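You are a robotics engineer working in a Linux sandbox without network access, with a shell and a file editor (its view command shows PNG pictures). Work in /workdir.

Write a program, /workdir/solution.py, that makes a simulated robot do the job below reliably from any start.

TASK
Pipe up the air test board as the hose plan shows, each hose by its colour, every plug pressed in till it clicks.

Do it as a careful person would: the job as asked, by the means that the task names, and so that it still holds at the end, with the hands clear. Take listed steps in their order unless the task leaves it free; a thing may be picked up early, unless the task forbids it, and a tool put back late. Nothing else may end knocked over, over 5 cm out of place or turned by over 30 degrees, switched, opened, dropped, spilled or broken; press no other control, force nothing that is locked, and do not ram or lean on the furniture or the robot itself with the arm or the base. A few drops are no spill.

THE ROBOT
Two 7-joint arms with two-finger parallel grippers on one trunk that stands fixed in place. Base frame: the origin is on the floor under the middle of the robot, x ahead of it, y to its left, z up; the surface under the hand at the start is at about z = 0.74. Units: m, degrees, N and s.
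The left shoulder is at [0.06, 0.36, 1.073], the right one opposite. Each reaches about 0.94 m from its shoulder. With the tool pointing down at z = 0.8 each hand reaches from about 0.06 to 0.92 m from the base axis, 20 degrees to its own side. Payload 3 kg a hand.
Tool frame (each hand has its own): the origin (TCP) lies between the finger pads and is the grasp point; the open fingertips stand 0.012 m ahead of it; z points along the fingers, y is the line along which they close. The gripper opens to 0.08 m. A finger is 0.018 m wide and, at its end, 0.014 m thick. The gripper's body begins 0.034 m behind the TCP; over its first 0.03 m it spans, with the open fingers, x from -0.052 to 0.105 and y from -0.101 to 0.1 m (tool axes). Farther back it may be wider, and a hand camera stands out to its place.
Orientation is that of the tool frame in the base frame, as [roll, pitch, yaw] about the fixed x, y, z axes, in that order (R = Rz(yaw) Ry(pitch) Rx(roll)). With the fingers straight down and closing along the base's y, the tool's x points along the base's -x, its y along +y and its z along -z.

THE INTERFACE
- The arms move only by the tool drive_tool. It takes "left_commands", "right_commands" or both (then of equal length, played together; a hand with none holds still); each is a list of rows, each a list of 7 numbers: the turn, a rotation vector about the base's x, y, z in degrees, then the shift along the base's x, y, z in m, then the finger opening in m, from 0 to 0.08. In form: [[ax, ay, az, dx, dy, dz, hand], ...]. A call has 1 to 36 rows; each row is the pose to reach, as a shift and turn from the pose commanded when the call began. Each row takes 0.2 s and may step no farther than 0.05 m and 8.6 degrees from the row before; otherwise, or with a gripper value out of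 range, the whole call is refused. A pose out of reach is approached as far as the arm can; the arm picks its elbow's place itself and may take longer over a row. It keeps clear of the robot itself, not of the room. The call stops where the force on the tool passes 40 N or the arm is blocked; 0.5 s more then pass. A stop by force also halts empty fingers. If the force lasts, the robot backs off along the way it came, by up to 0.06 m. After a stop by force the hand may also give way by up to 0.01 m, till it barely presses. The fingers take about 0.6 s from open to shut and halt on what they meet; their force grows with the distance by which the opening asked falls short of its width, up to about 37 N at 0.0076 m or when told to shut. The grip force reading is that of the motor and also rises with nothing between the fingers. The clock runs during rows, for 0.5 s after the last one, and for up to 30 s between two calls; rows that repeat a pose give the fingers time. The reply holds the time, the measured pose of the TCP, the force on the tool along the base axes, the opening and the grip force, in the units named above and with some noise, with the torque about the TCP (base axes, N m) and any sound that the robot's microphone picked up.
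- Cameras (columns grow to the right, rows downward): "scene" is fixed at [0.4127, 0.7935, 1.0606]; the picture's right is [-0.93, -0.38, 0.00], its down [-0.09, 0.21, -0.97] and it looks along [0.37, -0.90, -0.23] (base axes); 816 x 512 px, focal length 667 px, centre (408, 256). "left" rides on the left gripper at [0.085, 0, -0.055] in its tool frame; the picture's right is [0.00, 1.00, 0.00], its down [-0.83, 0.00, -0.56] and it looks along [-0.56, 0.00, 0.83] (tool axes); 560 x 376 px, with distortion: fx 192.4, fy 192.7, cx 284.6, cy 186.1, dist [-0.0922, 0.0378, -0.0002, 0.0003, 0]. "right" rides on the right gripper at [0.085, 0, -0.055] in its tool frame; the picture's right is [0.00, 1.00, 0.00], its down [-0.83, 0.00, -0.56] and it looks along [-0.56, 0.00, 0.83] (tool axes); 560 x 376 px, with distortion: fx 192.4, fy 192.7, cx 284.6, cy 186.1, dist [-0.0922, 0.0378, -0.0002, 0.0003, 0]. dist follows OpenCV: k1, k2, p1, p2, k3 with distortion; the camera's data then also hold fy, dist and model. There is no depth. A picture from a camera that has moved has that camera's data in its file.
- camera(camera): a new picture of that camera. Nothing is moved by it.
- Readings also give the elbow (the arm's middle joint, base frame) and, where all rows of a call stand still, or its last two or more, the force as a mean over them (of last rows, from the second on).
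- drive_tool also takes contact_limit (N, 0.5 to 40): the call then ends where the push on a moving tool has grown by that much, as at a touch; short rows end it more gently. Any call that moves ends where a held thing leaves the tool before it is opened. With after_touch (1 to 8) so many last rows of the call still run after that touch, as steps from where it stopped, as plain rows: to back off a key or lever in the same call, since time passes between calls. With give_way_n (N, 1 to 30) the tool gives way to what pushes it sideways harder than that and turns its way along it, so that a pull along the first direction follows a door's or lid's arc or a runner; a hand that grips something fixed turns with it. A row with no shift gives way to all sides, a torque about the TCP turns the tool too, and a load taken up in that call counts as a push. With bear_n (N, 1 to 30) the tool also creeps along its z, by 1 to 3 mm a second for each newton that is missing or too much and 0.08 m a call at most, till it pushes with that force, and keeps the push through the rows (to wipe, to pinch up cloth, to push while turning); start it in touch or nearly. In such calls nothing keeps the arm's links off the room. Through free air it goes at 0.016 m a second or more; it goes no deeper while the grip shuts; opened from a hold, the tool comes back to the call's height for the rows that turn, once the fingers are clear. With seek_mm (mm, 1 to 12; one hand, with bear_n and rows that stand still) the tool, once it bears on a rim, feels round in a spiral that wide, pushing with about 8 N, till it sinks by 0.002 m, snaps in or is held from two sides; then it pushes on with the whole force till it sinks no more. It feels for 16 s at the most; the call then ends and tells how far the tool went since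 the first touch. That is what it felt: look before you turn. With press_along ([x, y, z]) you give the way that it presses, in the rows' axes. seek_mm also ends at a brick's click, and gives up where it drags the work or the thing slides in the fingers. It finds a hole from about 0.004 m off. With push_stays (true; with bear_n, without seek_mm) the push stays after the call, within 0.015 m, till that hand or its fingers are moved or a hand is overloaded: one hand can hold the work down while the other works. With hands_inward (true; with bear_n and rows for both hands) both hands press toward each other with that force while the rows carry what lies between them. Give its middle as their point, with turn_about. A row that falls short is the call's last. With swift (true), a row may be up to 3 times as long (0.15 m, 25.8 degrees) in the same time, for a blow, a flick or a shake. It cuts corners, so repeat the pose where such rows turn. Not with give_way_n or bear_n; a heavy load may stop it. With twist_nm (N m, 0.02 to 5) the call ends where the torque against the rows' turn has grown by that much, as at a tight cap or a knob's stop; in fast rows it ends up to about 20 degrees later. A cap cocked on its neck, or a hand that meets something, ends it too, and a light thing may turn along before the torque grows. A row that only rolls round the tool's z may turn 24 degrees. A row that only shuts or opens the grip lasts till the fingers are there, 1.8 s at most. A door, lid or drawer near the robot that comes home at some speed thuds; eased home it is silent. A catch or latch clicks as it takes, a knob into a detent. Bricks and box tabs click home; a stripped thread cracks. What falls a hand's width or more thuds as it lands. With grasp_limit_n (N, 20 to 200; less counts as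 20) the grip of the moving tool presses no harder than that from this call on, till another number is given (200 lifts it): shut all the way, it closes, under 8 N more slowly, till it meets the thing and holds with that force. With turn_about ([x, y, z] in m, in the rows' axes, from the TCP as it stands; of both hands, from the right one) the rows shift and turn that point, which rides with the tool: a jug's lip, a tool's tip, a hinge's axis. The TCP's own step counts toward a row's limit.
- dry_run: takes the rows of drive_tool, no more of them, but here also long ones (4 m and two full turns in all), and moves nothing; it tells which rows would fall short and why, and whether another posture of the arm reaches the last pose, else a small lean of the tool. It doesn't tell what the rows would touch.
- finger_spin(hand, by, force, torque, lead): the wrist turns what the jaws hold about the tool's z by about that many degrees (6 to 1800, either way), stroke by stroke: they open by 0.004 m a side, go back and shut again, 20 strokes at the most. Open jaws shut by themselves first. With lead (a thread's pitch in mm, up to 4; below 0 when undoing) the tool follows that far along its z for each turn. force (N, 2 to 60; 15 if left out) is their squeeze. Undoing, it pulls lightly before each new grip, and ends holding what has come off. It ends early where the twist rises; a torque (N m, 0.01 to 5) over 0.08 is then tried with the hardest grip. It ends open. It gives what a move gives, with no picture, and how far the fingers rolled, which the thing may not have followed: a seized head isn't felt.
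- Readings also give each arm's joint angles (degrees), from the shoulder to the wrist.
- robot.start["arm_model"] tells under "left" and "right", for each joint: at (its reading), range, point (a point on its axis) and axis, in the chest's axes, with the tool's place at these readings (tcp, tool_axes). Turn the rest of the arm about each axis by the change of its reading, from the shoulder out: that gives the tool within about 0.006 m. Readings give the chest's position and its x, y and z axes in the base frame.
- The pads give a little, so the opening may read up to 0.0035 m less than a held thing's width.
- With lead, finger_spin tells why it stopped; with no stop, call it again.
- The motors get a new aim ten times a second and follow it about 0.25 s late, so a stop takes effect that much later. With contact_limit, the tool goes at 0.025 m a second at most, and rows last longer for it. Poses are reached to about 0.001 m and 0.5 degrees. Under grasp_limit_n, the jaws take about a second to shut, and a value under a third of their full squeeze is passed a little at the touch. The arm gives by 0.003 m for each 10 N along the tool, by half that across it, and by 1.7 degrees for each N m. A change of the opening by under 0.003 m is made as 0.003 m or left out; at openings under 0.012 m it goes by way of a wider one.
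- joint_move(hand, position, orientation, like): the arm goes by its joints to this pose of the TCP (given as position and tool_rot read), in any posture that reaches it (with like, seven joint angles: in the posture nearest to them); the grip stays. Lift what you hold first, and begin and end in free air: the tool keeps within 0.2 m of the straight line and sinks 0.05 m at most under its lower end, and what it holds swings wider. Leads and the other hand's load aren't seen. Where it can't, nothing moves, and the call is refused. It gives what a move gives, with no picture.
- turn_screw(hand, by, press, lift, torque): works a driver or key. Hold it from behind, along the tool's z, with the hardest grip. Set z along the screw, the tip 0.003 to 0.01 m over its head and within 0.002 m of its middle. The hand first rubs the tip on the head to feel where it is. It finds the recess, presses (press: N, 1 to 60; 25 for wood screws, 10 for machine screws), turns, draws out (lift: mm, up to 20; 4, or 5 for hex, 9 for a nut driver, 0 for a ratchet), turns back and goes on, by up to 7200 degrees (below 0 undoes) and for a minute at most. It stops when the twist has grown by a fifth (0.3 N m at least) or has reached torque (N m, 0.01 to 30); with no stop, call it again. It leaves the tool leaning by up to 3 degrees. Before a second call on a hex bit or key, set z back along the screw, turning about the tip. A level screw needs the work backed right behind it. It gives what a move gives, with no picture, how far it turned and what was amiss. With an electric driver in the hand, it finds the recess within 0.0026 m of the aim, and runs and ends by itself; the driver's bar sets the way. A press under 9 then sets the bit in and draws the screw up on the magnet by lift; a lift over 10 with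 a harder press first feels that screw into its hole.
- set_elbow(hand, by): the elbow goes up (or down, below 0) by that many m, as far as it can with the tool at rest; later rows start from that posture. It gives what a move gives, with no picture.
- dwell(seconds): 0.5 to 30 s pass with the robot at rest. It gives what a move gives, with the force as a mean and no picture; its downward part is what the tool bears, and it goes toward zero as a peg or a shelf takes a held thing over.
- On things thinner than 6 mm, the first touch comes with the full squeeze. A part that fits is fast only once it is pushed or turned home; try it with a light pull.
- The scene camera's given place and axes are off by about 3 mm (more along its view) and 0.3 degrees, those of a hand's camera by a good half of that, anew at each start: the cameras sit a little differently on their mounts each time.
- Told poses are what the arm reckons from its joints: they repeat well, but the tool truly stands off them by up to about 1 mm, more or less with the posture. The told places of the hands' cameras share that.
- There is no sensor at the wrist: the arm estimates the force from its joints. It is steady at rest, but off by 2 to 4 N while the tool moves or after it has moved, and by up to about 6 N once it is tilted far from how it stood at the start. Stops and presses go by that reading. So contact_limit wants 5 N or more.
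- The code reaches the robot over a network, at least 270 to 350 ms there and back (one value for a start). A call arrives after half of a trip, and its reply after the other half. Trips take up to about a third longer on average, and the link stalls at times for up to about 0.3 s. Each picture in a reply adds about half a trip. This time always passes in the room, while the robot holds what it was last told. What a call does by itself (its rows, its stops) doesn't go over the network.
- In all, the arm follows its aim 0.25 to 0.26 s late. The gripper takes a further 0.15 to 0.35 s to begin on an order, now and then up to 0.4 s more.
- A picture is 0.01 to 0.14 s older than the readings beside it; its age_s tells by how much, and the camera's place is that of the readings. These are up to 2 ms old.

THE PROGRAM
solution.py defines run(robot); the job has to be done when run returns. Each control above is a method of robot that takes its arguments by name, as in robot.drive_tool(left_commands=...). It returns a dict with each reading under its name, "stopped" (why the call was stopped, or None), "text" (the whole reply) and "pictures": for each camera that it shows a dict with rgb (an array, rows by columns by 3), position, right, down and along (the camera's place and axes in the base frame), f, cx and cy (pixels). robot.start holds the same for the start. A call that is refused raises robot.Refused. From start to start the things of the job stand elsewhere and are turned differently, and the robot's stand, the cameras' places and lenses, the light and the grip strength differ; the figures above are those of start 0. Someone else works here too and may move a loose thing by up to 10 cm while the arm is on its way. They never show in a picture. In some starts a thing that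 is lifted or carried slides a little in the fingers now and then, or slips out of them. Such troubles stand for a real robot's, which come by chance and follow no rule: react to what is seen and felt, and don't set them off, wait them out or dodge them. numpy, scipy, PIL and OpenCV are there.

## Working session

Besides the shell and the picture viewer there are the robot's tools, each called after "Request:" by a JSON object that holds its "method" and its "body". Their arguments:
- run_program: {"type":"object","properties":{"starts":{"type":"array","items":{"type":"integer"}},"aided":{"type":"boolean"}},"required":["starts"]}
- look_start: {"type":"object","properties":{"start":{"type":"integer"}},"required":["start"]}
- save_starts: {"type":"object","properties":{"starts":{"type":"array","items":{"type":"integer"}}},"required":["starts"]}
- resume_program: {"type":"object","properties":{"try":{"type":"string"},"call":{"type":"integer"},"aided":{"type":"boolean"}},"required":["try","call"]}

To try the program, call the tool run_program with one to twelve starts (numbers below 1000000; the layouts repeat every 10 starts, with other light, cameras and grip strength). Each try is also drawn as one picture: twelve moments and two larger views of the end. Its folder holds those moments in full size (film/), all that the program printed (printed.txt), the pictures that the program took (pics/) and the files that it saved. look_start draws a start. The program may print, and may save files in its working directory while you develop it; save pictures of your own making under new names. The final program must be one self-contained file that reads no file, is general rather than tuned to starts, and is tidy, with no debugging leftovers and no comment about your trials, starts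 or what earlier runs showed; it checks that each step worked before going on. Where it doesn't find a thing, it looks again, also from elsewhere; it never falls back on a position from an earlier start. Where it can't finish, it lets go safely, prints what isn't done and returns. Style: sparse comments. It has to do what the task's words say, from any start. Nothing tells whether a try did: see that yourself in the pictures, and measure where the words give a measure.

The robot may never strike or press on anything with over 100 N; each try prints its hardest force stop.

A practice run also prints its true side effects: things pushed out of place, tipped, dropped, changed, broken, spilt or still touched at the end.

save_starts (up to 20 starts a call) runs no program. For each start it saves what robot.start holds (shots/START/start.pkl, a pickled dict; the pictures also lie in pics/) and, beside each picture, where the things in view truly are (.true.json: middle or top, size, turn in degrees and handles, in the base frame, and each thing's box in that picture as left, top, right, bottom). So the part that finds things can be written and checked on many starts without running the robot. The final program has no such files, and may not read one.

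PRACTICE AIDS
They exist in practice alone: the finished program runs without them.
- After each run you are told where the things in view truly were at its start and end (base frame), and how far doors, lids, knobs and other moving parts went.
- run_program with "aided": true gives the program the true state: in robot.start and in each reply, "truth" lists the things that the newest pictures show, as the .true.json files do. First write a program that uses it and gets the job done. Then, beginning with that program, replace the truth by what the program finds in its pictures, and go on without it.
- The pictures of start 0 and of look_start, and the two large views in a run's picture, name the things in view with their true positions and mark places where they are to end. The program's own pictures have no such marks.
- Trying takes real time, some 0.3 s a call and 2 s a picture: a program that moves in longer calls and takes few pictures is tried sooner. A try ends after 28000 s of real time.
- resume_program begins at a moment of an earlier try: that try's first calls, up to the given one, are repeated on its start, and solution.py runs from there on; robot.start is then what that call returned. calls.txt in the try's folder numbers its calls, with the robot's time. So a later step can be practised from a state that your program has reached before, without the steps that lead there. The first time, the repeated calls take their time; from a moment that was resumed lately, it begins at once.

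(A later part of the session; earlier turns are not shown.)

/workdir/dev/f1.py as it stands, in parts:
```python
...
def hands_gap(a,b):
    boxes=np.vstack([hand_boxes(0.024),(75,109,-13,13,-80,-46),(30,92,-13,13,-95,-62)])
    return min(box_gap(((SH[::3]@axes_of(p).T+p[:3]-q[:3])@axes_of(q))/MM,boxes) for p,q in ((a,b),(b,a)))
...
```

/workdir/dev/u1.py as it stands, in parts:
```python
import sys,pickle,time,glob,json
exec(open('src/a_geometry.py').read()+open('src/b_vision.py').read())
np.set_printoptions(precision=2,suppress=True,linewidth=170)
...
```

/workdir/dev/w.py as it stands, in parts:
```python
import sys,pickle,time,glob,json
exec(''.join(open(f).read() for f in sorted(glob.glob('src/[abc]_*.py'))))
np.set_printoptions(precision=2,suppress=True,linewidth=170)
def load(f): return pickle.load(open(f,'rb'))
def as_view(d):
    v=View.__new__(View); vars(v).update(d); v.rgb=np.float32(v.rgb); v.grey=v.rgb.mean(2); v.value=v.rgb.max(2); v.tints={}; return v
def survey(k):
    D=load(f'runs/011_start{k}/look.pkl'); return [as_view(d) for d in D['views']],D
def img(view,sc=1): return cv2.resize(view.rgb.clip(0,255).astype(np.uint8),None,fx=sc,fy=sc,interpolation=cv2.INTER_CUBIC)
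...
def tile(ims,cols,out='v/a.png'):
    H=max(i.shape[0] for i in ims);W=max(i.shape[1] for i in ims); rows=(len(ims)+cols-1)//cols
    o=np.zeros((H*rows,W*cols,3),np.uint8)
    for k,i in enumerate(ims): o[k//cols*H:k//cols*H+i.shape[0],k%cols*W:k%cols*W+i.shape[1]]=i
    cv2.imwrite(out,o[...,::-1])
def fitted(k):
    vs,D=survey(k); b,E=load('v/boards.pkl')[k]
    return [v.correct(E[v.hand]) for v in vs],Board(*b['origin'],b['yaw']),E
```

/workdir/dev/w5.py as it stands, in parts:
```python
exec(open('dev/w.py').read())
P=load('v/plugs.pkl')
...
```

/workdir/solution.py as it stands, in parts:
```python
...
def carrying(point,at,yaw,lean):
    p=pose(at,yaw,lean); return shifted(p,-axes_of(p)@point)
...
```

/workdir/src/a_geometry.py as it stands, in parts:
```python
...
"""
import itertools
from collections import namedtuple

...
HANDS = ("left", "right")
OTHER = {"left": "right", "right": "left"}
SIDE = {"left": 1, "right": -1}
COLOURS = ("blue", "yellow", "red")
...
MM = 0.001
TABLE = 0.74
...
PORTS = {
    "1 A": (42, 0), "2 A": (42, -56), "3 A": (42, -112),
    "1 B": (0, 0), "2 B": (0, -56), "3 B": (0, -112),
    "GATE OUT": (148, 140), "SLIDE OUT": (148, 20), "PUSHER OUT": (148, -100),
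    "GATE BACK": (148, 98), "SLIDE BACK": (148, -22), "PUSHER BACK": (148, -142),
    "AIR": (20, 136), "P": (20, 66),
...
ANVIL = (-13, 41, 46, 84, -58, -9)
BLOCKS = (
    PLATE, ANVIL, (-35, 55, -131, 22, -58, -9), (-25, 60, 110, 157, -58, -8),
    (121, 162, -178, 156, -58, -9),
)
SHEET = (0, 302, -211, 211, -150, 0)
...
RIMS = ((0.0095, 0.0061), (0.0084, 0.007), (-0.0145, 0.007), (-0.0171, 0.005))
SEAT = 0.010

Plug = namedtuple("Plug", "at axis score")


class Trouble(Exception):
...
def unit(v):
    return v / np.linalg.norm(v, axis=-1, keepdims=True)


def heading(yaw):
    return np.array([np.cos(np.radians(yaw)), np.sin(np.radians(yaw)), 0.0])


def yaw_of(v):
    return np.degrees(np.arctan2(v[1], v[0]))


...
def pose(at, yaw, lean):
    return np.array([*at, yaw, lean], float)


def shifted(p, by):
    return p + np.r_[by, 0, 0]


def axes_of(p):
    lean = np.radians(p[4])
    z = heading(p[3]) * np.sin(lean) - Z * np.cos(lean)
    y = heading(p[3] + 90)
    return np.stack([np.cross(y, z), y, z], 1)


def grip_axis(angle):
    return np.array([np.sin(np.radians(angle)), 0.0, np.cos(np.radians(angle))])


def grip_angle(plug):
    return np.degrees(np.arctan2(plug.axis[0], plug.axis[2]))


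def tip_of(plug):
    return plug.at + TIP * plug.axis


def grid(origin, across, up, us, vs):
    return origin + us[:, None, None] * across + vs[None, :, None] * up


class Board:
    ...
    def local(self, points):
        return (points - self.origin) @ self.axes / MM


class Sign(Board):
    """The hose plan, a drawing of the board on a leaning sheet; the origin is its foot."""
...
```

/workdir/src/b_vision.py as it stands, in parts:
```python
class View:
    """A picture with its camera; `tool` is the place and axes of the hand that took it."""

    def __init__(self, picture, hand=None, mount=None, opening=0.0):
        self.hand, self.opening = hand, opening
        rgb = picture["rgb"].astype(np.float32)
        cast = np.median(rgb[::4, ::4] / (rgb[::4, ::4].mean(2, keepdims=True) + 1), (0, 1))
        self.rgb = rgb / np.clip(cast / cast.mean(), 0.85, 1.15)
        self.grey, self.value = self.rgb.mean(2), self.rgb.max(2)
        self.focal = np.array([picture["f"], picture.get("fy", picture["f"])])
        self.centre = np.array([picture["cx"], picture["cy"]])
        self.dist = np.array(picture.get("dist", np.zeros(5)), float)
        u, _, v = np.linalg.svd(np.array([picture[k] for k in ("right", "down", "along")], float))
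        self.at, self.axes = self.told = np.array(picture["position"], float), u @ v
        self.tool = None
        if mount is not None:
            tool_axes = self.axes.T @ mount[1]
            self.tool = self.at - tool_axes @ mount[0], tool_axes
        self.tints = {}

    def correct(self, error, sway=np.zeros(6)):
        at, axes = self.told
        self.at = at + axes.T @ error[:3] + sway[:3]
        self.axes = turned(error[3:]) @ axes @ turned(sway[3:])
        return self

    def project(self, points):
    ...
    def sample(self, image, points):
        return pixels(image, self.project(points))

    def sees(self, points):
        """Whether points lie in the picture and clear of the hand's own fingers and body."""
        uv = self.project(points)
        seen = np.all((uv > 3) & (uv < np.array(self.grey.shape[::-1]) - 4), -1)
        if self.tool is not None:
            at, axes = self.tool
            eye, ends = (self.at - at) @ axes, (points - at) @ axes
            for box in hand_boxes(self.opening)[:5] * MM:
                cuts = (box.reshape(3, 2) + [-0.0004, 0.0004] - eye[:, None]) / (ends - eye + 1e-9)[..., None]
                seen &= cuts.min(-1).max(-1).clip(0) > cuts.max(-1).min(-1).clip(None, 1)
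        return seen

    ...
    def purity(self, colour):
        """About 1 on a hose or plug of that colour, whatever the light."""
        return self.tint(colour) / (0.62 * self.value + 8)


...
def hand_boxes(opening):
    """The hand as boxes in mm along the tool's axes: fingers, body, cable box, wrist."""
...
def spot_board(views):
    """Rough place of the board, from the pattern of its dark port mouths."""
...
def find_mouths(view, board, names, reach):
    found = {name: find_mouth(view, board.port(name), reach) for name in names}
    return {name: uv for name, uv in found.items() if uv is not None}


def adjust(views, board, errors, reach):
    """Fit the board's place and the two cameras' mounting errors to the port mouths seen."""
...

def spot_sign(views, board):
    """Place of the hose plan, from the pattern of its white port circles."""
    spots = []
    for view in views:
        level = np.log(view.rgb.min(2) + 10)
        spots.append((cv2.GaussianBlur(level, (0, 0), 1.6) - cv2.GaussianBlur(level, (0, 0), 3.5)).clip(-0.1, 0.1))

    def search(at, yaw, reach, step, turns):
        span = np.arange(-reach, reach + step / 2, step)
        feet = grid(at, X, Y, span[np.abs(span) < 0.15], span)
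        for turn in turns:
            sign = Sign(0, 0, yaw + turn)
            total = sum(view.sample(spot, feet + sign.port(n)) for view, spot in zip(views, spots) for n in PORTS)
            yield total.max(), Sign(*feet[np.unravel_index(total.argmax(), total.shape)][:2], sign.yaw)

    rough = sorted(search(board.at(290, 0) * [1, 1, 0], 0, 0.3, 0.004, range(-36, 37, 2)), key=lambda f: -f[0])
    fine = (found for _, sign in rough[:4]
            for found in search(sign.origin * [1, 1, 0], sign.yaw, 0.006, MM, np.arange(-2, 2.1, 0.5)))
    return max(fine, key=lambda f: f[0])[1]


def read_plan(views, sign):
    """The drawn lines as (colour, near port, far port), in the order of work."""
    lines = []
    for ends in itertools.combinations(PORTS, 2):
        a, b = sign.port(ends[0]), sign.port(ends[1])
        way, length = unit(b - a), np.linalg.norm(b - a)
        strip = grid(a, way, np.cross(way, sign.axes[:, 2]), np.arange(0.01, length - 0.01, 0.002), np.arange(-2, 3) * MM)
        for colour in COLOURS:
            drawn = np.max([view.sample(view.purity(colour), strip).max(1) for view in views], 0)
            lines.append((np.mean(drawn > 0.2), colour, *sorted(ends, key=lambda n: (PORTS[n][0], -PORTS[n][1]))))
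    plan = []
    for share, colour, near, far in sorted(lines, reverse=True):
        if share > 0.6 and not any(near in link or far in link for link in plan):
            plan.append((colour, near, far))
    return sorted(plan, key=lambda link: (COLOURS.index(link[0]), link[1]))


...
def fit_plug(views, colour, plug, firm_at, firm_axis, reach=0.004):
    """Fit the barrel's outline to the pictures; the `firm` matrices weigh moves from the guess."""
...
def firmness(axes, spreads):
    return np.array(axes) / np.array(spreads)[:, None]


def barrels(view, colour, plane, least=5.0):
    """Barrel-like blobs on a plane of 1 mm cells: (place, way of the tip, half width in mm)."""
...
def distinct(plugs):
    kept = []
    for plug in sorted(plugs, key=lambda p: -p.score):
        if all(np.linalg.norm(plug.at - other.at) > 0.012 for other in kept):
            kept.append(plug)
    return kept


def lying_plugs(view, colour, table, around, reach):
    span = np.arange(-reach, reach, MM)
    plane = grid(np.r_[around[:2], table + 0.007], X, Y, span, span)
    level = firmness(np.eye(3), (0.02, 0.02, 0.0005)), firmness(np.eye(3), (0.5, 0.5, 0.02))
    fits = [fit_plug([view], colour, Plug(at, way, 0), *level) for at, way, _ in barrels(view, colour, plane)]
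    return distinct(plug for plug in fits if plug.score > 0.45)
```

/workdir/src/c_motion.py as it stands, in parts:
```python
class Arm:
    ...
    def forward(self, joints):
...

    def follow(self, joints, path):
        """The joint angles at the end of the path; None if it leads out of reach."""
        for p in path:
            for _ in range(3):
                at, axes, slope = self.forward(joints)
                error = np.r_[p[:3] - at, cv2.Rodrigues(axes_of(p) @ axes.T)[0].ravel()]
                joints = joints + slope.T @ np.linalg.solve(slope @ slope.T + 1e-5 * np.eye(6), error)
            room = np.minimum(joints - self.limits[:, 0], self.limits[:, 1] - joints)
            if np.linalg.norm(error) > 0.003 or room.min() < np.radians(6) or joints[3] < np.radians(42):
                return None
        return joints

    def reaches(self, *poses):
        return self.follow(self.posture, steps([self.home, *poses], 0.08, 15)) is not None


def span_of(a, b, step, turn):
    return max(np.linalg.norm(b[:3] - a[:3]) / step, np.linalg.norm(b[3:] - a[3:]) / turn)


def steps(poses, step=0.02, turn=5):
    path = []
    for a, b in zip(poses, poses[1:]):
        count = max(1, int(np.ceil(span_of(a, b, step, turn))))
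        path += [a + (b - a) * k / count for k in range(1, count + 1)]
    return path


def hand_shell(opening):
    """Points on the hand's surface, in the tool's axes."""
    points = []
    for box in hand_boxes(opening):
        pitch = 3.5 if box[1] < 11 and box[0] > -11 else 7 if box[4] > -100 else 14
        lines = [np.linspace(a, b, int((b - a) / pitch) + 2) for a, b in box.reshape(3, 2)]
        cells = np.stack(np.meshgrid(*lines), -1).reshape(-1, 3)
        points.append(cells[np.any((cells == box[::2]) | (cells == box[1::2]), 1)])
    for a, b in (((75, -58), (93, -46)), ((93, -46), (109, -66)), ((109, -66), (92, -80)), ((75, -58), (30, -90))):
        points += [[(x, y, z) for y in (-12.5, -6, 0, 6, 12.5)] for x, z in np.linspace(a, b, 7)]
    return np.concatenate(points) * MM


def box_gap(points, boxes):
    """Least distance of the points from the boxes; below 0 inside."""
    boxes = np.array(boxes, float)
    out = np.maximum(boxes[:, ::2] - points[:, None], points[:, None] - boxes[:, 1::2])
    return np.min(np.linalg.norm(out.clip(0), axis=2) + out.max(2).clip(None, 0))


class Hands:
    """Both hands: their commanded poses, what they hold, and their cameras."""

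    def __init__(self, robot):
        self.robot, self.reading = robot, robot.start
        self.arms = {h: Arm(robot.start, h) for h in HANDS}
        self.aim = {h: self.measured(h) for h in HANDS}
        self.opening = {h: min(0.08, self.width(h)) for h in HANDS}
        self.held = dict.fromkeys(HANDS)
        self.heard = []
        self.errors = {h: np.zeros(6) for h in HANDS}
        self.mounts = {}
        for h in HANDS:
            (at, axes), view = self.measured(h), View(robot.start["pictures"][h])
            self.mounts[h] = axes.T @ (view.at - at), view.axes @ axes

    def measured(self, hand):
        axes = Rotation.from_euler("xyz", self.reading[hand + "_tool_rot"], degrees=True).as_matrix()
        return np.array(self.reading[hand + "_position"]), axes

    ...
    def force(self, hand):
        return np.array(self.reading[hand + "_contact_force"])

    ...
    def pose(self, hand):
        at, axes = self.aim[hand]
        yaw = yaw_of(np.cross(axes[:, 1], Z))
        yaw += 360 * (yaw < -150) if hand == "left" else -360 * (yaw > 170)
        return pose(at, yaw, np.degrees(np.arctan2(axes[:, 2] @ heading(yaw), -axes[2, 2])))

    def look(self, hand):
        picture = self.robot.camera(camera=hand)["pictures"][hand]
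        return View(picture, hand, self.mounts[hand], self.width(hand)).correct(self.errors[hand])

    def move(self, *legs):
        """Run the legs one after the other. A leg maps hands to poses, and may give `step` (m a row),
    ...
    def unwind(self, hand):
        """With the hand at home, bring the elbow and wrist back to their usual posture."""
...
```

```bash
cd /workdir && python3 - <<'EOF'
s=open('src/a_geometry.py').read()
s=s.replace("import itertools\n","import functools\nimport itertools\n")
s=s.replace('''SEAT = 0.010
''','''SEAT = 0.010
GRIP = np.array([-0.001, 0, 0.012])
HANG = {"blue": 0.26, "yellow": 0.26, "red": 0.145}
LOOSE = 0.024
''')
s=s.replace('''def grip_axis(angle):''','''def carrying(point, at, yaw, lean):
    """The pose that brings a point of the tool to a place."""
    p = pose(at, yaw, lean)
    return shifted(p, -axes_of(p) @ point)


def leaning(p, lean):
    return np.r_[p[:4], lean]


def wound(hand, yaw):
    """The heading as the wrist of that hand can wind to it."""
    return SIDE[hand] * ((SIDE[hand] * yaw + 150) % 360 - 150)


def grip_axis(angle):''')
open('src/a_geometry.py','w').write(s)

s=open('src/b_vision.py').read()
s=s.replace('''    """A picture with its camera; `tool` is the place and axes of the hand that took it."""

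    def __init__(self, picture, hand=None, mount=None, opening=0.0):
        self.hand, self.opening = hand, opening
''','''    """A picture with its camera; `blinds` are the places, axes and openings of the hands in it."""

    def __init__(self, picture, hand=None, blinds=()):
        self.hand, self.blinds = hand, blinds
''')
s=s.replace('''        self.tool = None
        if mount is not None:
            tool_axes = self.axes.T @ mount[1]
            self.tool = self.at - tool_axes @ mount[0], tool_axes
''','')
s=s.replace('''        """Whether points lie in the picture and clear of the hand's own fingers and body."""''','''        """Whether points lie in the picture and clear of the hands."""''')
s=s.replace('''        if self.tool is not None:
            at, axes = self.tool
            eye, ends = (self.at - at) @ axes, (points - at) @ axes
            for box in hand_boxes(self.opening)[:5] * MM:''','''        for at, axes, opening in self.blinds:
            eye, ends = (self.at - at) @ axes, (points - at) @ axes
            for box in hand_boxes(opening)[:5] * MM:''')
s=s.replace("key=lambda n: (PORTS[n][0], -PORTS[n][1]))","key=PORTS.get)")
s=s.replace('''def spot_sign(views, board):''','''def anchor(view, board, names, near):
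    """Shift the camera so that the port mouths round a place fall where the picture has them."""
    rows, wants = [np.eye(3) / 0.0008], [np.zeros(3)]
    for name, uv in find_mouths(view, board, names, 0.003).items():
        at = board.port(name)
        weight = 1 / (0.2 + 3 * np.linalg.norm(at - near))
        rows.append((view.project(at - np.eye(3) * 1e-5) - view.project(at)).T / 1e-5 * weight)
        wants.append((uv - view.project(at)) * weight)
    view.at = view.at + np.linalg.lstsq(np.vstack(rows), np.concatenate(wants), rcond=None)[0]
    return view


def spot_sign(views, board):''')
s=s[:s.index("def lying_plugs")]+'''def table_plane(around, reach, height):
    span = np.arange(-reach, reach, MM)
    return grid(np.r_[around[:2], TABLE + height], X, Y, span, span)


def lying_plugs(view, colour, around, reach):
    level = firmness(np.eye(3), (0.02, 0.02, 0.0008)), firmness(np.eye(3), (0.5, 0.5, 0.02))
    guesses = barrels(view, colour, table_plane(around, reach, 0.007))
    fits = [fit_plug([view], colour, Plug(at, way, 0), *level) for at, way, _ in guesses]
    return distinct(plug for plug in fits if plug.score > 0.7)


def hanging_plugs(view, colour, around, reach):
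    span = np.arange(-reach, reach, MM)
    plane = grid(around, unit(np.cross(around - view.at, Z)), Z, span, span)
    upright = firmness(np.eye(3), (0.03, 0.03, 0.03)), firmness(np.eye(3), (0.08, 0.08, 0.08))
    guesses = [view.at + (at - view.at) * 7.3 / width for at, _, width in barrels(view, colour, plane, 4.5)]
    fits = [fit_plug([view], colour, Plug(at, -Z, 0), *upright) for at in guesses]
    return distinct(plug for plug in fits if plug.score > 0.55 and np.linalg.norm(plug.at - around) < 1.3 * reach)


def lies_under(view, colour, plug):
    """Whether a hose of another colour crosses over this plug's hose."""
    plane = table_plane(plug.at - 0.08 * plug.axis, 0.11, 0.003)
    masks = {c: np.uint8(view.sample(view.purity(c), plane) > 0.4) for c in COLOURS}
    own = masks.pop(colour)
    labels = cv2.connectedComponents(own)[1]
    root = own.astype(bool) & (np.linalg.norm(plane - (plug.at - 0.033 * plug.axis), axis=2) < 0.009)
    hose = np.uint8(np.isin(labels, labels[root]))
    reach = np.ones((7, 7))
    touched = np.argwhere(cv2.dilate(hose, reach) & cv2.dilate(sum(masks.values()), np.ones((3, 3))) & own)
    # A hose that lies under another seems to end at it.
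    for i, j in touched[::5]:
        ring = np.zeros_like(hose)
        cv2.circle(ring, (int(j), int(i)), 13, 1, 2)
        if hose[i, j] and cv2.connectedComponents(ring & hose)[0] == 2:
            return True
    return False
'''
open('src/b_vision.py','w').write(s)

s=open('src/c_motion.py').read()
a=s.index("    def follow(self"); b=s.index("    def reaches(self")
s=s[:a]+'''    def follow(self, joints, path):
        """The joint angles at the end of the path; None if it leads out of reach."""
        low, high = self.limits.T + np.radians([[3], [-3]])
        low[3] = np.radians(40)
        for p in path:
            for _ in range(4):
                at, axes, slope = self.forward(joints)
                error = np.r_[p[:3] - at, cv2.Rodrigues(axes_of(p) @ axes.T)[0].ravel()]
                change = np.zeros(7)
                for _ in range(2):
                    free = slope * ((joints + change).clip(low, high) == joints + change)
                    change = (joints + change).clip(low, high) - joints
                    change += free.T @ np.linalg.solve(free @ free.T + 1e-4 * np.eye(6), error - slope @ change)
                joints = (joints + change).clip(low, high)
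            if np.linalg.norm(error) > 0.004:
                return None
        return joints

'''+s[b:]
s=s.replace("steps([self.home, *poses], 0.08, 15)) is not None\n",'''steps([self.home, *poses], 0.05, 10)) is not None

    def eased(self, p):
        """The pose with a lean at which the wrist travels easily."""
        return leaning(p, np.clip(15 + 220 * (np.linalg.norm((p[:3] - self.points[0])[:2]) - 0.74), 15, 45))
''')
s=s.replace("def hand_shell(opening):","@functools.lru_cache\ndef hand_shell(opening):")
s=s.replace('''class Hands:''','''def hands_gap(a, b):
    """Least distance in mm between the two hands at these poses."""
    boxes = [*hand_boxes(0.05), (30, 109, -13, 13, -95, -46)]
    return min(box_gap((hand_shell(0.05)[::3] @ axes_of(p).T + p[:3] - q[:3]) @ axes_of(q) / MM, boxes)
               for p, q in ((a, b), (b, a)))


class Hands:''')
a=s.index("        self.mounts = {}"); b=s.index("    def measured(self")
s=s[:a]+"\n"+s[b:]
s=s.replace('''        yaw = yaw_of(np.cross(axes[:, 1], Z))
        yaw += 360 * (yaw < -150) if hand == "left" else -360 * (yaw > 170)
''','''        yaw = wound(hand, yaw_of(np.cross(axes[:, 1], Z)))
''')
s=s.replace('''        return View(picture, hand, self.mounts[hand], self.width(hand)).correct(self.errors[hand])''','''        blinds = [(*self.measured(h), self.width(h)) for h in HANDS]
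        return View(picture, hand, blinds).correct(self.errors[hand])''')
open('src/c_motion.py','w').write(s)
EOF
cat > src/d_job.py <<'EOF'


class Job:
    def __init__(self, robot):
        self.hands = Hands(robot)
        self.arms, self.held, self.move = self.hands.arms, self.hands.held, self.hands.move
        self.board = self.sign = self.link = None
        self.plan, self.seated = [], set()

    def room(self, p, opening=LOOSE):
        """Least distance in mm of a hand from the table, the board, the seated plugs and the sign."""
        points = p[:3] + hand_shell(opening) @ axes_of(p).T
        plugs = [(x - r, x + r, y - r, y + r, -9, top)
                 for x, y in map(PORTS.get, self.seated) for r, top in ((7, 27), (3, 42))]
        return min(box_gap(self.board.local(points), [*BLOCKS, *plugs]), box_gap(self.sign.local(points), [SHEET]),
                   (points[:, 2].min() - TABLE) / MM + 6)

    def go_home(self, *hands):
        now = {h: self.hands.pose(h) for h in hands}
        self.move({h: leaning(shifted(p, Z * max(0, 1.0 - p[2])), min(p[4], self.arms[h].eased(p)[4]))
                   for h, p in now.items()},
                  {h: self.arms[h].home for h in hands})
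        for h in hands:
            self.hands.unwind(h)

    def look_round(self, x, y, z, yaw, lean, opening=0.08):
        poses = {h: pose(self.board.at(x, SIDE[h] * y - 7, z), self.board.yaw + SIDE[h] * yaw, lean) for h in HANDS}
        used = [h for h in HANDS if self.arms[h].reaches(leaning(poses[h], min(lean, 15)), poses[h])]
        if used:
            self.move({**{h: poses[h] for h in used}, "grip": dict.fromkeys(used, opening), "wait": 1})
        return [self.hands.look(h) for h in used]

    def survey(self):
        """Find the board, true up the hand cameras on it, and read the plan."""
        hands = self.hands
        self.board = spot_board([View(picture) for picture in hands.robot.start["pictures"].values()])
        for dx, dy, dz in ((0, 0, 0), (-30, 30, 40), (20, 10, 20)):
            above = self.look_round(60 + dx, 135 + dy, 135 + dz, 0, 5)
            self.board = spot_board(above) if above else self.board
            ahead = self.look_round(100 + dx, 135 + dy, 165 + dz, -10, 45)
            aside = self.look_round(50 + dx, 135 + dy, 165 + dz, 0, 5)[:0] if False else []
            self.go_home(*HANDS)
            aside = self.look_round(50 + dx, 350 + dy, 120 + dz, 90, -34)
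            board, errors = self.board, hands.errors
            for reach in (0.007, 0.003):
                board, errors, matches = adjust(above + ahead + aside, board, errors, reach)
            if matches >= 18 and ahead:
                self.board, hands.errors = board, errors
                self.sign = spot_sign(ahead, board)
                self.plan = read_plan(ahead, self.sign)
                if 2 * len(self.plan) == len(PORTS):
                    return
        raise Trouble("the board and its plan could not be made out")

    def grasps(self, hand, view, colour, plug):
        """Ways to take a lying plug, or failing that its hose: (cost, pose, opening, grip)."""
        clutter = np.max([view.purity(c) for c in COLOURS], 0)
        across = np.cross(Z, plug.axis)
        for lean, back, price in ((-45, 0, 0), (-20, 0, 30), (0, 0, 30), (0, 0.05, 45), (0, 0.07, 47), (0, 0.09, 49)):
            at = plug.at - (back or 0.004) * plug.axis
            if back:
                line = np.r_[at[:2], TABLE + 0.003] + np.arange(-12, 13)[:, None] * MM * across
                on = view.sample(view.purity(colour), line) > 0.45
                if not on.any():
                    continue
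                at = line[on][np.linalg.norm(line[on] - at, axis=1) < np.linalg.norm(line[on] - at, axis=1).min() + 0.003].mean(0)
            for twist in (0, 10, -10, 20, -20, 30, -30)[:1 if back else None]:
                yaw = wound(hand, yaw_of(-plug.axis) + twist)
                opening = 0.012 if back else round(0.022 + 0.00025 * abs(twist), 4)
                height = 0.0015 + 0.012 * np.cos(np.radians(lean)) - 0.009 * np.sin(np.radians(lean))
                p = pose(np.r_[at[:2], TABLE + height] - heading(yaw) * lean * 0.004 / 45, yaw, lean)
                finger = opening / 2 + np.arange(0, 15) * MM
                marks = grid(at, heading(yaw), heading(yaw + 90), np.arange(-11, 16) * MM, np.r_[finger, -finger])
                crowd = np.mean(view.sample(clutter, marks) > 0.4)
                grip = Plug(GRIP, grip_axis(90 + lean), 0 if back else 1)
                yield price + 0.2 * abs(twist) + 250 * crowd + 10 * abs(at[0] - 0.7), p, opening, grip

    def best_grasp(self, choices):
        """The cheapest of (cost, pose, opening, grip, hand, ...) that has room and is in reach."""
        for choice in sorted(choices, key=lambda c: c[0]):
            p, opening, hand = choice[1], choice[2], choice[4]
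            if self.room(p, opening) > 5 and self.arms[hand].reaches(shifted(p, 0.1 * Z), p):
                return choice
        return None

    def fetch(self, links):
        """Pick a hose for one of these links off the table."""
        for x, y, z in ((60, 410, 150), (-20, 350, 190), (110, 480, 190), (60, 270, 190)):
            choices = []
            for view in self.look_round(x, y, z, 90, -34):
                for rank, colour in enumerate(dict.fromkeys(link[0] for link in links)):
                    for plug in lying_plugs(view, colour, view.at, 0.35):
                        extra = 12 * rank + 25 * lies_under(view, colour, plug)
                        choices += [(cost + extra, *rest, view.hand, colour, plug)
                                    for cost, *rest in self.grasps(view.hand, view, colour, plug)]
            choice = self.best_grasp(choices)
            if choice:
                break
        else:
            raise Trouble(f"no {links[0][0]} hose was found in reach")
        _, p, opening, _, hand, colour, plug = choice
        self.link = next(link for link in links if link[0] == colour)
        self.go_home(OTHER[hand])
        for _ in range(3):
            self.move({hand: shifted(p, 0.06 * Z), "grip": {hand: opening + 0.008}, "wait": 1})
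            view = self.hands.look(hand)
            near = [q for q in lying_plugs(view, colour, plug.at, 0.1) if np.linalg.norm(q.at - plug.at) < 0.012]
            choice = self.best_grasp((*way, hand) for q in near for way in self.grasps(hand, view, colour, q))
            if not choice:
                raise Trouble(f"the {colour} hose is not where it lay")
            steady, (_, p, opening, grip, _), plug = span_of(p, choice[1], 0.008, 12) < 1, choice, near[0]
            if steady:
                break
        self.move({hand: shifted(p, 0.025 * Z), "grip": {hand: opening}, "wait": 1}, {hand: p, "step": 0.008, "wait": 1})
        self.close(hand, grip)

    def close(self, hand, grip):
        self.move({"grip": {hand: 0.0}, "wait": 3})
        width = self.hands.width(hand)
        if not (0.0105 < width < 0.015 if grip.score else 0.0012 < width < 0.007):
            self.move({"grip": {hand: LOOSE}, "wait": 2})
            raise Trouble(f"the {hand} hand missed its plug")
        self.held[hand] = grip

    def station(self, hand):
        """Where a hand holds up the hose so that the free plug hangs beside the board."""
        side = SIDE[hand]
        low = np.array([0.67, side * min(0.27, side * self.board.at(0, side * 290)[1]), 0.93])
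        return pose(low + HANG[self.link[0]] * Z - 0.045 * heading(-70 * side), -70 * side, 45), low

    def catch(self, hand):
        """Hang the hose from the other hand, and take the free plug with this one."""
        holder, colour = OTHER[hand], self.link[0]
        high, low = self.station(holder)
        yaw, now = 50 * SIDE[holder], self.hands.pose(holder)
        if span_of(now, high, 0.01, 3) > 1:
            self.go_home(hand)
            up = shifted(now, 0.1 * Z)
            middle = pose(np.r_[(now[:2] + high[:2]) / 2, max(up[2], high[2] - 0.12)], (now[3] + high[3]) / 2, 0)
            self.move({holder: up, "step": 0.025}, {holder: middle, "step": 0.03},
                      {holder: leaning(high, 10), "step": 0.03}, {holder: high, "smooth": True})
        for aside, back in ((0.08, 0.09), (0.11, 0.14), (0.03, 0.14)):
            p = shifted(carrying(GRIP, low, yaw, 47), 0.04 * Z - back * heading(yaw) + aside * heading(yaw - 90 * SIDE[holder]))
            self.move({hand: self.arms[hand].eased(p), "grip": {hand: 0.05}}, {hand: p, "wait": 4})
            first = self.hands.look(hand)
            found = hanging_plugs(first, colour, low, 0.11)
            if found:
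                break
        else:
            raise Trouble(f"the free {colour} plug was not seen")
        plug = min(found, key=lambda q: q.at[2])
        upright = firmness(np.eye(3), (0.02, 0.02, 0.02)), firmness(np.eye(3), (0.06, 0.06, 0.06))
        self.move({hand: shifted(carrying(GRIP, plug.at, yaw, 47), -0.05 * heading(yaw)), "wait": 2})
        last = None
        for _ in range(6):
            second = self.hands.look(hand)
            found = hanging_plugs(second, colour, plug.at, 0.05)
            if found and last and np.linalg.norm(np.cross(found[0].at - last[0].at, unit(plug.at - second.at))) < 0.0008:
                break
            last = found
            self.move({"grip": {hand: 0.05}, "wait": 2})
        if not found:
            raise Trouble(f"the free {colour} plug was lost from sight")
        plug = fit_plug([first, second], colour, found[0], *upright)
        plug = plug if plug.score > 0.7 else found[0]
        self.move({hand: carrying(GRIP, plug.at, yaw, 47), "step": 0.015, "grip": {hand: 0.036}, "wait": 1})
        self.close(hand, Plug(GRIP, grip_axis(47), 1))

    def abreast(self, at):
        half = 0.06 if self.link[0] == "red" else 0.08
        return {h: pose(at + half * SIDE[h] * Y, -80 * SIDE[h], 15) for h in HANDS}

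    def beside(self, hand, work, at):
        """The pose in which the other hand waits and watches while this one works at a place."""
        other, side = OTHER[hand], -SIDE[hand]
        if self.held[other] and self.link[0] == "red":
            offset, yaw, lean = (0.10, 0.05, 0.095), 80, 12
        elif self.held[other] or self.board.local(at)[0] < 100:
            offset, yaw, lean = (0.07, 0.12, 0.12), 80, 32
        else:
            offset, yaw, lean = (-0.06, 0.13, 0.12), 60, 32
        p = pose(at + self.board.axes @ (np.array(offset) * [1, side, 1]), self.board.yaw - side * yaw, lean)
        while min(hands_gap(p, work), hands_gap(p, shifted(work, 0.04 * Z))) < 14:
            p = shifted(p, 0.005 * side * Y)
        return p

    def bring(self, hand, p, at, watch=True):
        """Bring a hand down from above to a pose near a place, with the other hand beside it."""
        other, hands = OTHER[hand], self.hands
        goal = {hand: p}
        if watch or self.held[other]:
            goal[other] = self.beside(hand, p, at)
        now = {h: hands.pose(h) for h in HANDS}
        if span_of(now[hand], p, 0.04, 20) < 1:
            return self.move({**goal, "step": 0.02, "wait": 1})
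        level = at[2] + 0.18
        legs = []
        if self.held[other]:
            rise = max(0, level - now[hand][2])
            if abs(now[hand][2] - now[other][2]) > 0.13 or now[other][3] * SIDE[hand] < 60:
                legs.append(self.abreast(np.r_[0.68, (now[hand][1] + now[other][1] + at[1]) / 3, 1.03]))
            else:
                legs.append({h: shifted(now[h], rise * Z) for h in HANDS})
            legs.append({hand: self.arms[hand].eased(np.r_[p[:2], level, p[3:]]),
                         other: shifted(goal[other], (level - p[2]) * Z + 0.02 * SIDE[other] * Y)})
            legs.append({hand: np.r_[p[:2], level - 0.03, p[3:]]})
            legs.append({**goal, "step": 0.025})
        else:
            self.go_home(other)
            legs.append({hand: self.arms[hand].eased(np.r_[now[hand][:2], max(level, now[hand][2]), now[hand][3:]])})
            legs.append({hand: self.arms[hand].eased(np.r_[p[:2], level, p[3:]]), "step": 0.03})
            legs.append({hand: np.r_[p[:2], level - 0.04, p[3:]]})
            legs.append({hand: p, "step": 0.025})
            if watch:
                legs += [{other: leaning(shifted(goal[other], 0.07 * Z), 15), "grip": {other: 0.08}}, {other: goal[other]}]
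        self.move(*legs, {"wait": 1})

    def port_yaw(self, hand, name, plug):
        """The heading with the most room at the port, or None if this grip leaves none."""
        options = []
        for yaw in range(-40, 41, 5):
            p = carrying(plug.at, self.board.port(name) + SEAT * Z, self.board.yaw + yaw, grip_angle(plug))
            room = self.room(p)
            if room > 4:
                options.append((min(room, 12) - 0.08 * abs(yaw + 10 * SIDE[hand]), p))
        for _, p in sorted(options, key=lambda o: -o[0]):
            if self.arms[hand].reaches(self.arms[hand].eased(shifted(p, 0.15 * Z)), shifted(p, 0.11 * Z), p):
                return p[3]
        return None

    def pivot(self, hand):
        """Swing the plug into line with the fingers by pushing its stem against a block."""
        plug, board, angle = self.held[hand], self.board, 14
        swung = Plug(plug.at + 0.0105 * (grip_axis(angle) - plug.axis), grip_axis(angle), plug.score)
        face, middle, top = ANVIL[1], PORTS["P"][1], ANVIL[5]
        start = carrying(tip_of(plug), board.at(face + 8, middle, top - 8), board.yaw, 10)
        end = carrying(tip_of(swung), board.at(face + 1.5, middle, top - 8), board.yaw, 10)
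        self.bring(hand, shifted(start, 0.035 * Z), board.at(face, middle), watch=False)
        self.move({hand: start, "step": 0.012}, {hand: end, "step": 0.004, "wait": 2},
                  {hand: shifted(end, 0.008 * board.axes[:, 0])}, {hand: shifted(end, 0.04 * Z + 0.008 * board.axes[:, 0])})
        self.held[hand] = swung

    def measure(self, hand, name):
        """See how the plug sits in the fingers, against the port mouths round it."""
        colour, port, plug = self.link[0], self.board.port(name), self.held[hand]
        views = [anchor(self.hands.look(h), self.board, PORTS.keys() - self.seated, port) for h in HANDS]
        at, axes = self.hands.measured(hand)
        firm = firmness(axes.T, (0.003, 0.001, 0.003)), firmness(axes.T, (0.12, 0.02, 0.12))
        fits = []
        for slide, swing in itertools.product((0, 0.005, -0.005), (0, 18, -18)):
            axis = grip_axis(grip_angle(plug) + swing)
            guess = Plug(at + axes @ (plug.at + (0.0105 + slide) * axis - 0.0105 * plug.axis), axes @ axis, 0)
            fits.append(fit_plug(views, colour, guess, *firm))
            if fits[0].score > 0.8:
                break
        fit = max(fits, key=lambda f: f.score - 0.08 * (f is not fits[0]))
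        if fit.score > 0.45:
            self.held[hand] = Plug((fit.at - at) @ axes, fit.axis @ axes, fit.score)
        return fit.score > 0.45

    def insert(self, hand, name):
        port = self.board.port(name)
        for _ in range(4):
            plug = self.held[hand]
            yaw = self.port_yaw(hand, name, plug)
            if yaw is None and grip_angle(plug) > 24:
                self.pivot(hand)
                continue
            if yaw is None:
                raise Trouble(f"no room at port {name}")
            self.bring(hand, carrying(tip_of(plug), port + 0.025 * Z, yaw, grip_angle(plug)), port)
            self.measure(hand, name)
            if abs(grip_angle(self.held[hand]) - grip_angle(plug)) < 7:
                return self.press(hand, name, yaw)
        raise Trouble(f"the plug for {name} does not sit still in the fingers")

    def press(self, hand, name, yaw):
        hands, plug, port = self.hands, self.held[hand], self.board.port(name)

        def depth():
            at, axes = hands.measured(hand)
            return port[2] - (at + axes @ tip_of(plug))[2]

        for ahead, aside in ((0, 0), (2, 0), (-2, 0), (0, 2), (0, -2), (4, 0), (-4, 0), (2, 2), (-2, 2), (2, -2), (-2, -2)):
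            mouth = carrying(tip_of(plug), port + MM * (ahead * heading(yaw) + aside * heading(yaw + 90)), yaw, grip_angle(plug))
            self.move({hand: shifted(mouth, 0.004 * Z), "step": 0.01, "wait": 1},
                      {hand: shifted(mouth, -0.009 * Z), "step": 0.004, "wait": 1})
            if depth() > 0.0035:
                break
            self.move({hand: shifted(mouth, 0.004 * Z), "step": 0.01})
        else:
            raise Trouble(f"port {name} was not found")
        heard = len(hands.heard)
        for push in (0.025, 0.031):
            self.move({hand: shifted(mouth, -push * Z), "step": 0.004, "wait": 1})
            if "snap" in " ".join(hands.heard[heard:]):
                break
        else:
            raise Trouble(f"the plug did not click into {name}")
        seat = shifted(mouth, -depth() * Z)
        self.move({hand: seat, "step": 0.006})
        self.seated.add(name)
        self.held[hand] = None
        clear = shifted(seat, -0.04 * axes_of(seat)[:, 2])
        self.move({"grip": {hand: LOOSE}, "wait": 4}, {hand: clear, "step": 0.015},
                  {hand: shifted(clear, -0.1 * axes_of(seat)[:, 2] + 0.03 * Z), "step": 0.025})

    def hand_for(self, name):
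        """The far port takes the hand whose shoulder is nearer to it, the near port the other."""
        _, near, far = self.link
        lead = self.board.port(far)[1] - (self.board.port(near)[1] if PORTS[far][0] == PORTS[near][0] else 0)
        hand = "left" if lead > 0 else "right"
        return hand if name == far else OTHER[hand]

    def step(self, todo):
        holders = [h for h in HANDS if self.held[h]]
        if not holders:
            return self.fetch([link for link in todo if link[0] == "blue" or not any(
                other[0] != link[0] and (link[0] == "red" or other[1][0] == link[1][0]) for other in todo if other[0] != "red")])
        _, near, far = self.link
        if near in self.seated:
            self.insert(holders[0], far)
            self.go_home(*HANDS)
        elif len(holders) == 1:
            self.catch(OTHER[holders[0]])
        else:
            self.insert(self.hand_for(near), near)

    def todo(self):
        return [link for link in self.plan if not self.seated >= set(link[1:])]

    def work(self):
        self.survey()
        while self.todo():
            self.step(self.todo())


def run(robot):
    Job(robot).work()
EOF
sed -i '/if False else/d' src/d_job.py
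cat > dev/log.py <<'EOF'


# ---- dev wrapper ----
import pickle, traceback, os
LIMIT = 99
def _dev(job):
    H = job.hands; log = open('log.txt', 'w'); n = [0]; views = []; calls = [0]
    np.set_printoptions(precision=1, suppress=True, linewidth=200)
    def say(*a): print(*a, file=log, flush=True)
    class R:
        def __getattr__(s, k):
            f = getattr(ROBOT, k)
            if not callable(f): return f
            def g(**kw):
                calls[0] += 1; return f(**kw)
            return g
    ROBOT = H.robot; H.robot = R()
    def wrap(o, name, before=None, after=None):
        f = getattr(o, name)
        def g(*a, **k):
            if before: before(*a, **k)
            r = f(*a, **k)
            if after: after(r, *a, **k)
            return r
        setattr(o, name, g)
    def short(h):
        p = H.measured(h)[0] * 1000; q = H.pose(h)
        return f"{h[0]} {p} y{q[3]:.0f} l{q[4]:.0f} F{np.round(H.force(h)).astype(int)} w{H.width(h)*1000:.1f} q{np.round(np.degrees(H.joints(h))).astype(int)[[0,2,3,4,5,6]]}"
    state = {}
    def pre_send(rows):
        now = {h: H.pose(h) for h in HANDS}; g = r = 999
        for row in rows[:36]:
            now.update({h: p for h, (p, _) in row.items()})
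            g = min(g, hands_gap(*now.values()))
            if job.sign: r = min([r] + [job.room(p, round(max(o, 0.013), 3)) for p, o in row.values()])
        state.update(g=g, r=r, used=list(rows[0]))
    def post_take(_, reading):
        t = reading['text']; notes = [l for l in t.split('\n') if l.startswith('heard') or 'reach' in l]
        say(f"  #{calls[0]} t{reading['time_s']:.0f} gap{state.get('g',0):.0f} room{state.get('r',0):.0f}", *[short(h) for h in state.get('used', HANDS)], reading['stopped'] or '', *notes)
    wrap(H, 'send', pre_send); wrap(H, 'take', None, post_take)
    def post_look(v, h):
        d = {k: x for k, x in vars(v).items() if k not in ('grey', 'tints', 'value')}; d['rgb'] = v.rgb.round().clip(0, 255).astype(np.uint8)
        pickle.dump({'view': d, 'held': {h: x and tuple(x) for h, x in job.held.items()}, 'link': job.link, 'seated': job.seated, 'truth': H.reading.get('truth'),
                     'board': job.board and (*job.board.origin, job.board.yaw), 'step': state.get('step')}, open(f'v{calls[0]:04d}.pkl', 'wb'))
        say(f"  #{calls[0]} look {h}")
    wrap(H, 'look', None, post_look)
    def enter(name):
        def f(*a, **k):
            state['step'] = name
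            say(f"{name} {[x for x in a if isinstance(x, str)]} after #{calls[0]}")
            if name == 'fetch':
                n[0] += 1
                if len(job.seated) >= 2 * LIMIT: raise SystemExit
            pickle.dump({'aim': H.aim, 'opening': H.opening, 'held': {h: x and tuple(x) for h, x in job.held.items()}, 'errors': H.errors, 'link': job.link, 'seated': job.seated, 'plan': job.plan,
                         'board': job.board and (*job.board.origin, job.board.yaw), 'sign': job.sign and (*job.sign.origin[:2], job.sign.yaw)}, open(f's{calls[0]:04d}.pkl', 'wb'))
        return f
    for name in ('survey', 'fetch', 'catch', 'insert', 'pivot', 'press', 'unplug', 'let_hang', 'back_off', 'inspect', 'sweep', 'lay_down'):
        if hasattr(job, name): wrap(job, name, enter(name))
    def post_measure(r, h, name, *a):
        p = job.held[h]; say(f"  measured {r} at {p.at*1000} angle {grip_angle(p):.1f} side {np.degrees(p.axis[1]):.1f} tip {tip_of(p)*1000} score {p.score:.2f}")
    wrap(job, 'measure', None, post_measure)
    job.say = say


_init = Job.__init__
def _new(self, robot):
    _init(self, robot); _dev(self)
    if 'HOOK' in globals(): HOOK(self)
Job.__init__ = _new
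_run = run
def run(robot):
    try: _run(robot)
    except SystemExit: print('limit')
    except Exception: print(traceback.format_exc()[-700:])
EOF
cat > mk.sh <<'EOF'
#!/bin/bash
# mk.sh [limit] [extra files]
L=${1:-99}; shift
(cat src/[a-e]_*.py; sed "s/^LIMIT = 99/LIMIT = $L/" dev/log.py; for f in "$@"; do cat $f; done) > solution.py && python3 -m py_compile solution.py
EOF
chmod +x mk.sh; ./mk.sh 1; python3 -m pyflakes solution.py 2>&1 | head
```

```text
python3.13: No module named pyflakes
```

```bash
cd /workdir && python3 - <<'EOF'
s=open('dev/w.py').read()
s=s.replace("glob.glob('src/[abc]_*.py')","glob.glob('src/[a-e]_*.py')").replace("v.tints={}; return v","v.tints={}\n    if 'blinds' not in d: v.blinds=[(*d['tool'],d['opening'])]\n    return v")
s+='''
class Fake:
    def __init__(s,k): s.start=load(f'shots/{k}/start.pkl')
def job_of(k):
    j=Job(Fake(k)); vs,j.board,j.hands.errors=fitted(k); j.sign=Sign(*load('v/signs.pkl')[k]); return j,vs
'''
open('dev/w.py','w').write(s)
EOF
cat > dev/w6.py <<'EOF'
exec(open('dev/w.py').read())
for k in range(10):
    j,vs=job_of(k); t=time.time(); out=[]
    for v in vs[4:6]:
        for c in COLOURS:
            for p in sorted(lying_plugs(v,c,v.at,0.35),key=lambda p:p.at[0]):
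                ch=j.best_grasp([(*w,v.hand) for w in j.grasps(v.hand,v,c,p)])
                out.append(f"{c[0]}{p.at[0]*100:.0f}{'U' if lies_under(v,c,p) else ''}:"+('-' if not ch else f"{ch[0]:.0f}"+('' if ch[1][4]==-45 else f'L{ch[1][4]:.0f}')))
        out.append('|')
    print(k,*out,round(time.time()-t,1))
EOF
python3 dev/w6.py
```

```text
0 b68:0 b71:0 y76:1 y80:1 y86:4 y90:17 r59:1 r62:1 | b70:0 b74:0 b78:1 b82:1 y61:1 y65:1 | 0.7
1 b67:0 b70:0 y76:1 y80:1 y84:1 y88:11 r59:1 r63:1 | b71:31 b74:40 b85:1 b89:4 y62:15 y65:16 | 0.6
2 b66:0 b70:0 y74:0 y78:1 y83:1 y87:10 r59:1 r63:1 | b70:0 b74:0 b85:2 b89:10 y61:1 y65:0 | 0.6
3 b66:0 b70:0 y76:1 y79:1 y86:2 y89:4 r59:1 r63:1 | b70:0 b74:0 b81:13 b85:9 y61:1 y65:0 | 0.6
4 b66:0 b69:0 y75:1 y79:1 y84:11 y88:- r57:1 r61:1 | b70:0 b74:0 b87:2 b91:2 y62:1 y66:0 | 0.6
5 b65:1 b68:0 y76:1 y79:1 y83:1 y87:4 r56:1 r60:1 | b69:0 b73:0 b79:1 b83:3 y56:1 y60:1 | 0.6
6 b68:0 b71:0 y75:1 y79:1 y84:1 y88:2 r59:1 r62:1 | b66:0 b70:0 b78:1 b81:8 y57:1 y61:1 | 0.6
7 b67:0 b71:0 y76:1 y80:1 y84:3 y88:15 r59:1 r63:1 | b70:0 b73:0 b83:1 b86:2 y59:1 y62:1 | 0.6
8 b68:0 b71:0 y76:1 y80:1 y84:1 y88:4 r57:1 r61:1 | b70:0 b74:0 b81:1 b84:1 y61:1 y65:1 | 0.6
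9 b67:0 b71:0 y75:31L-20 y76:46L0 y77:46L0 y83:1 y89:2 r59:1 r63:1 | b67:0 b71:0 b77:1 b81:8 y56:1 y60:1 | 0.7
```

```bash
cd /workdir && cat > dev/w7.py <<'EOF'
exec(open('dev/w.py').read())
ims=[]
for k,i in ((1,5),(7,5),(9,4),(6,4)):
    j,vs=job_of(k); v=vs[i]; plane=table_plane(j.board.at(40,SIDE[v.hand]*350),0.15,0.003)
    im=np.stack([v.sample(v.rgb[...,c],plane) for c in range(3)],-1).clip(0,255).astype(np.uint8)
    m=np.stack([v.sample(v.purity(c),plane)>0.4 for c in ('red','yellow','blue')],-1).astype(np.uint8)*255
    ims+= [cv2.resize(x,None,fx=1.5,fy=1.5,interpolation=cv2.INTER_NEAREST) for x in (im,m)]
tile(ims,4)
EOF
python3 dev/w7.py
```

```text
(no output)
```

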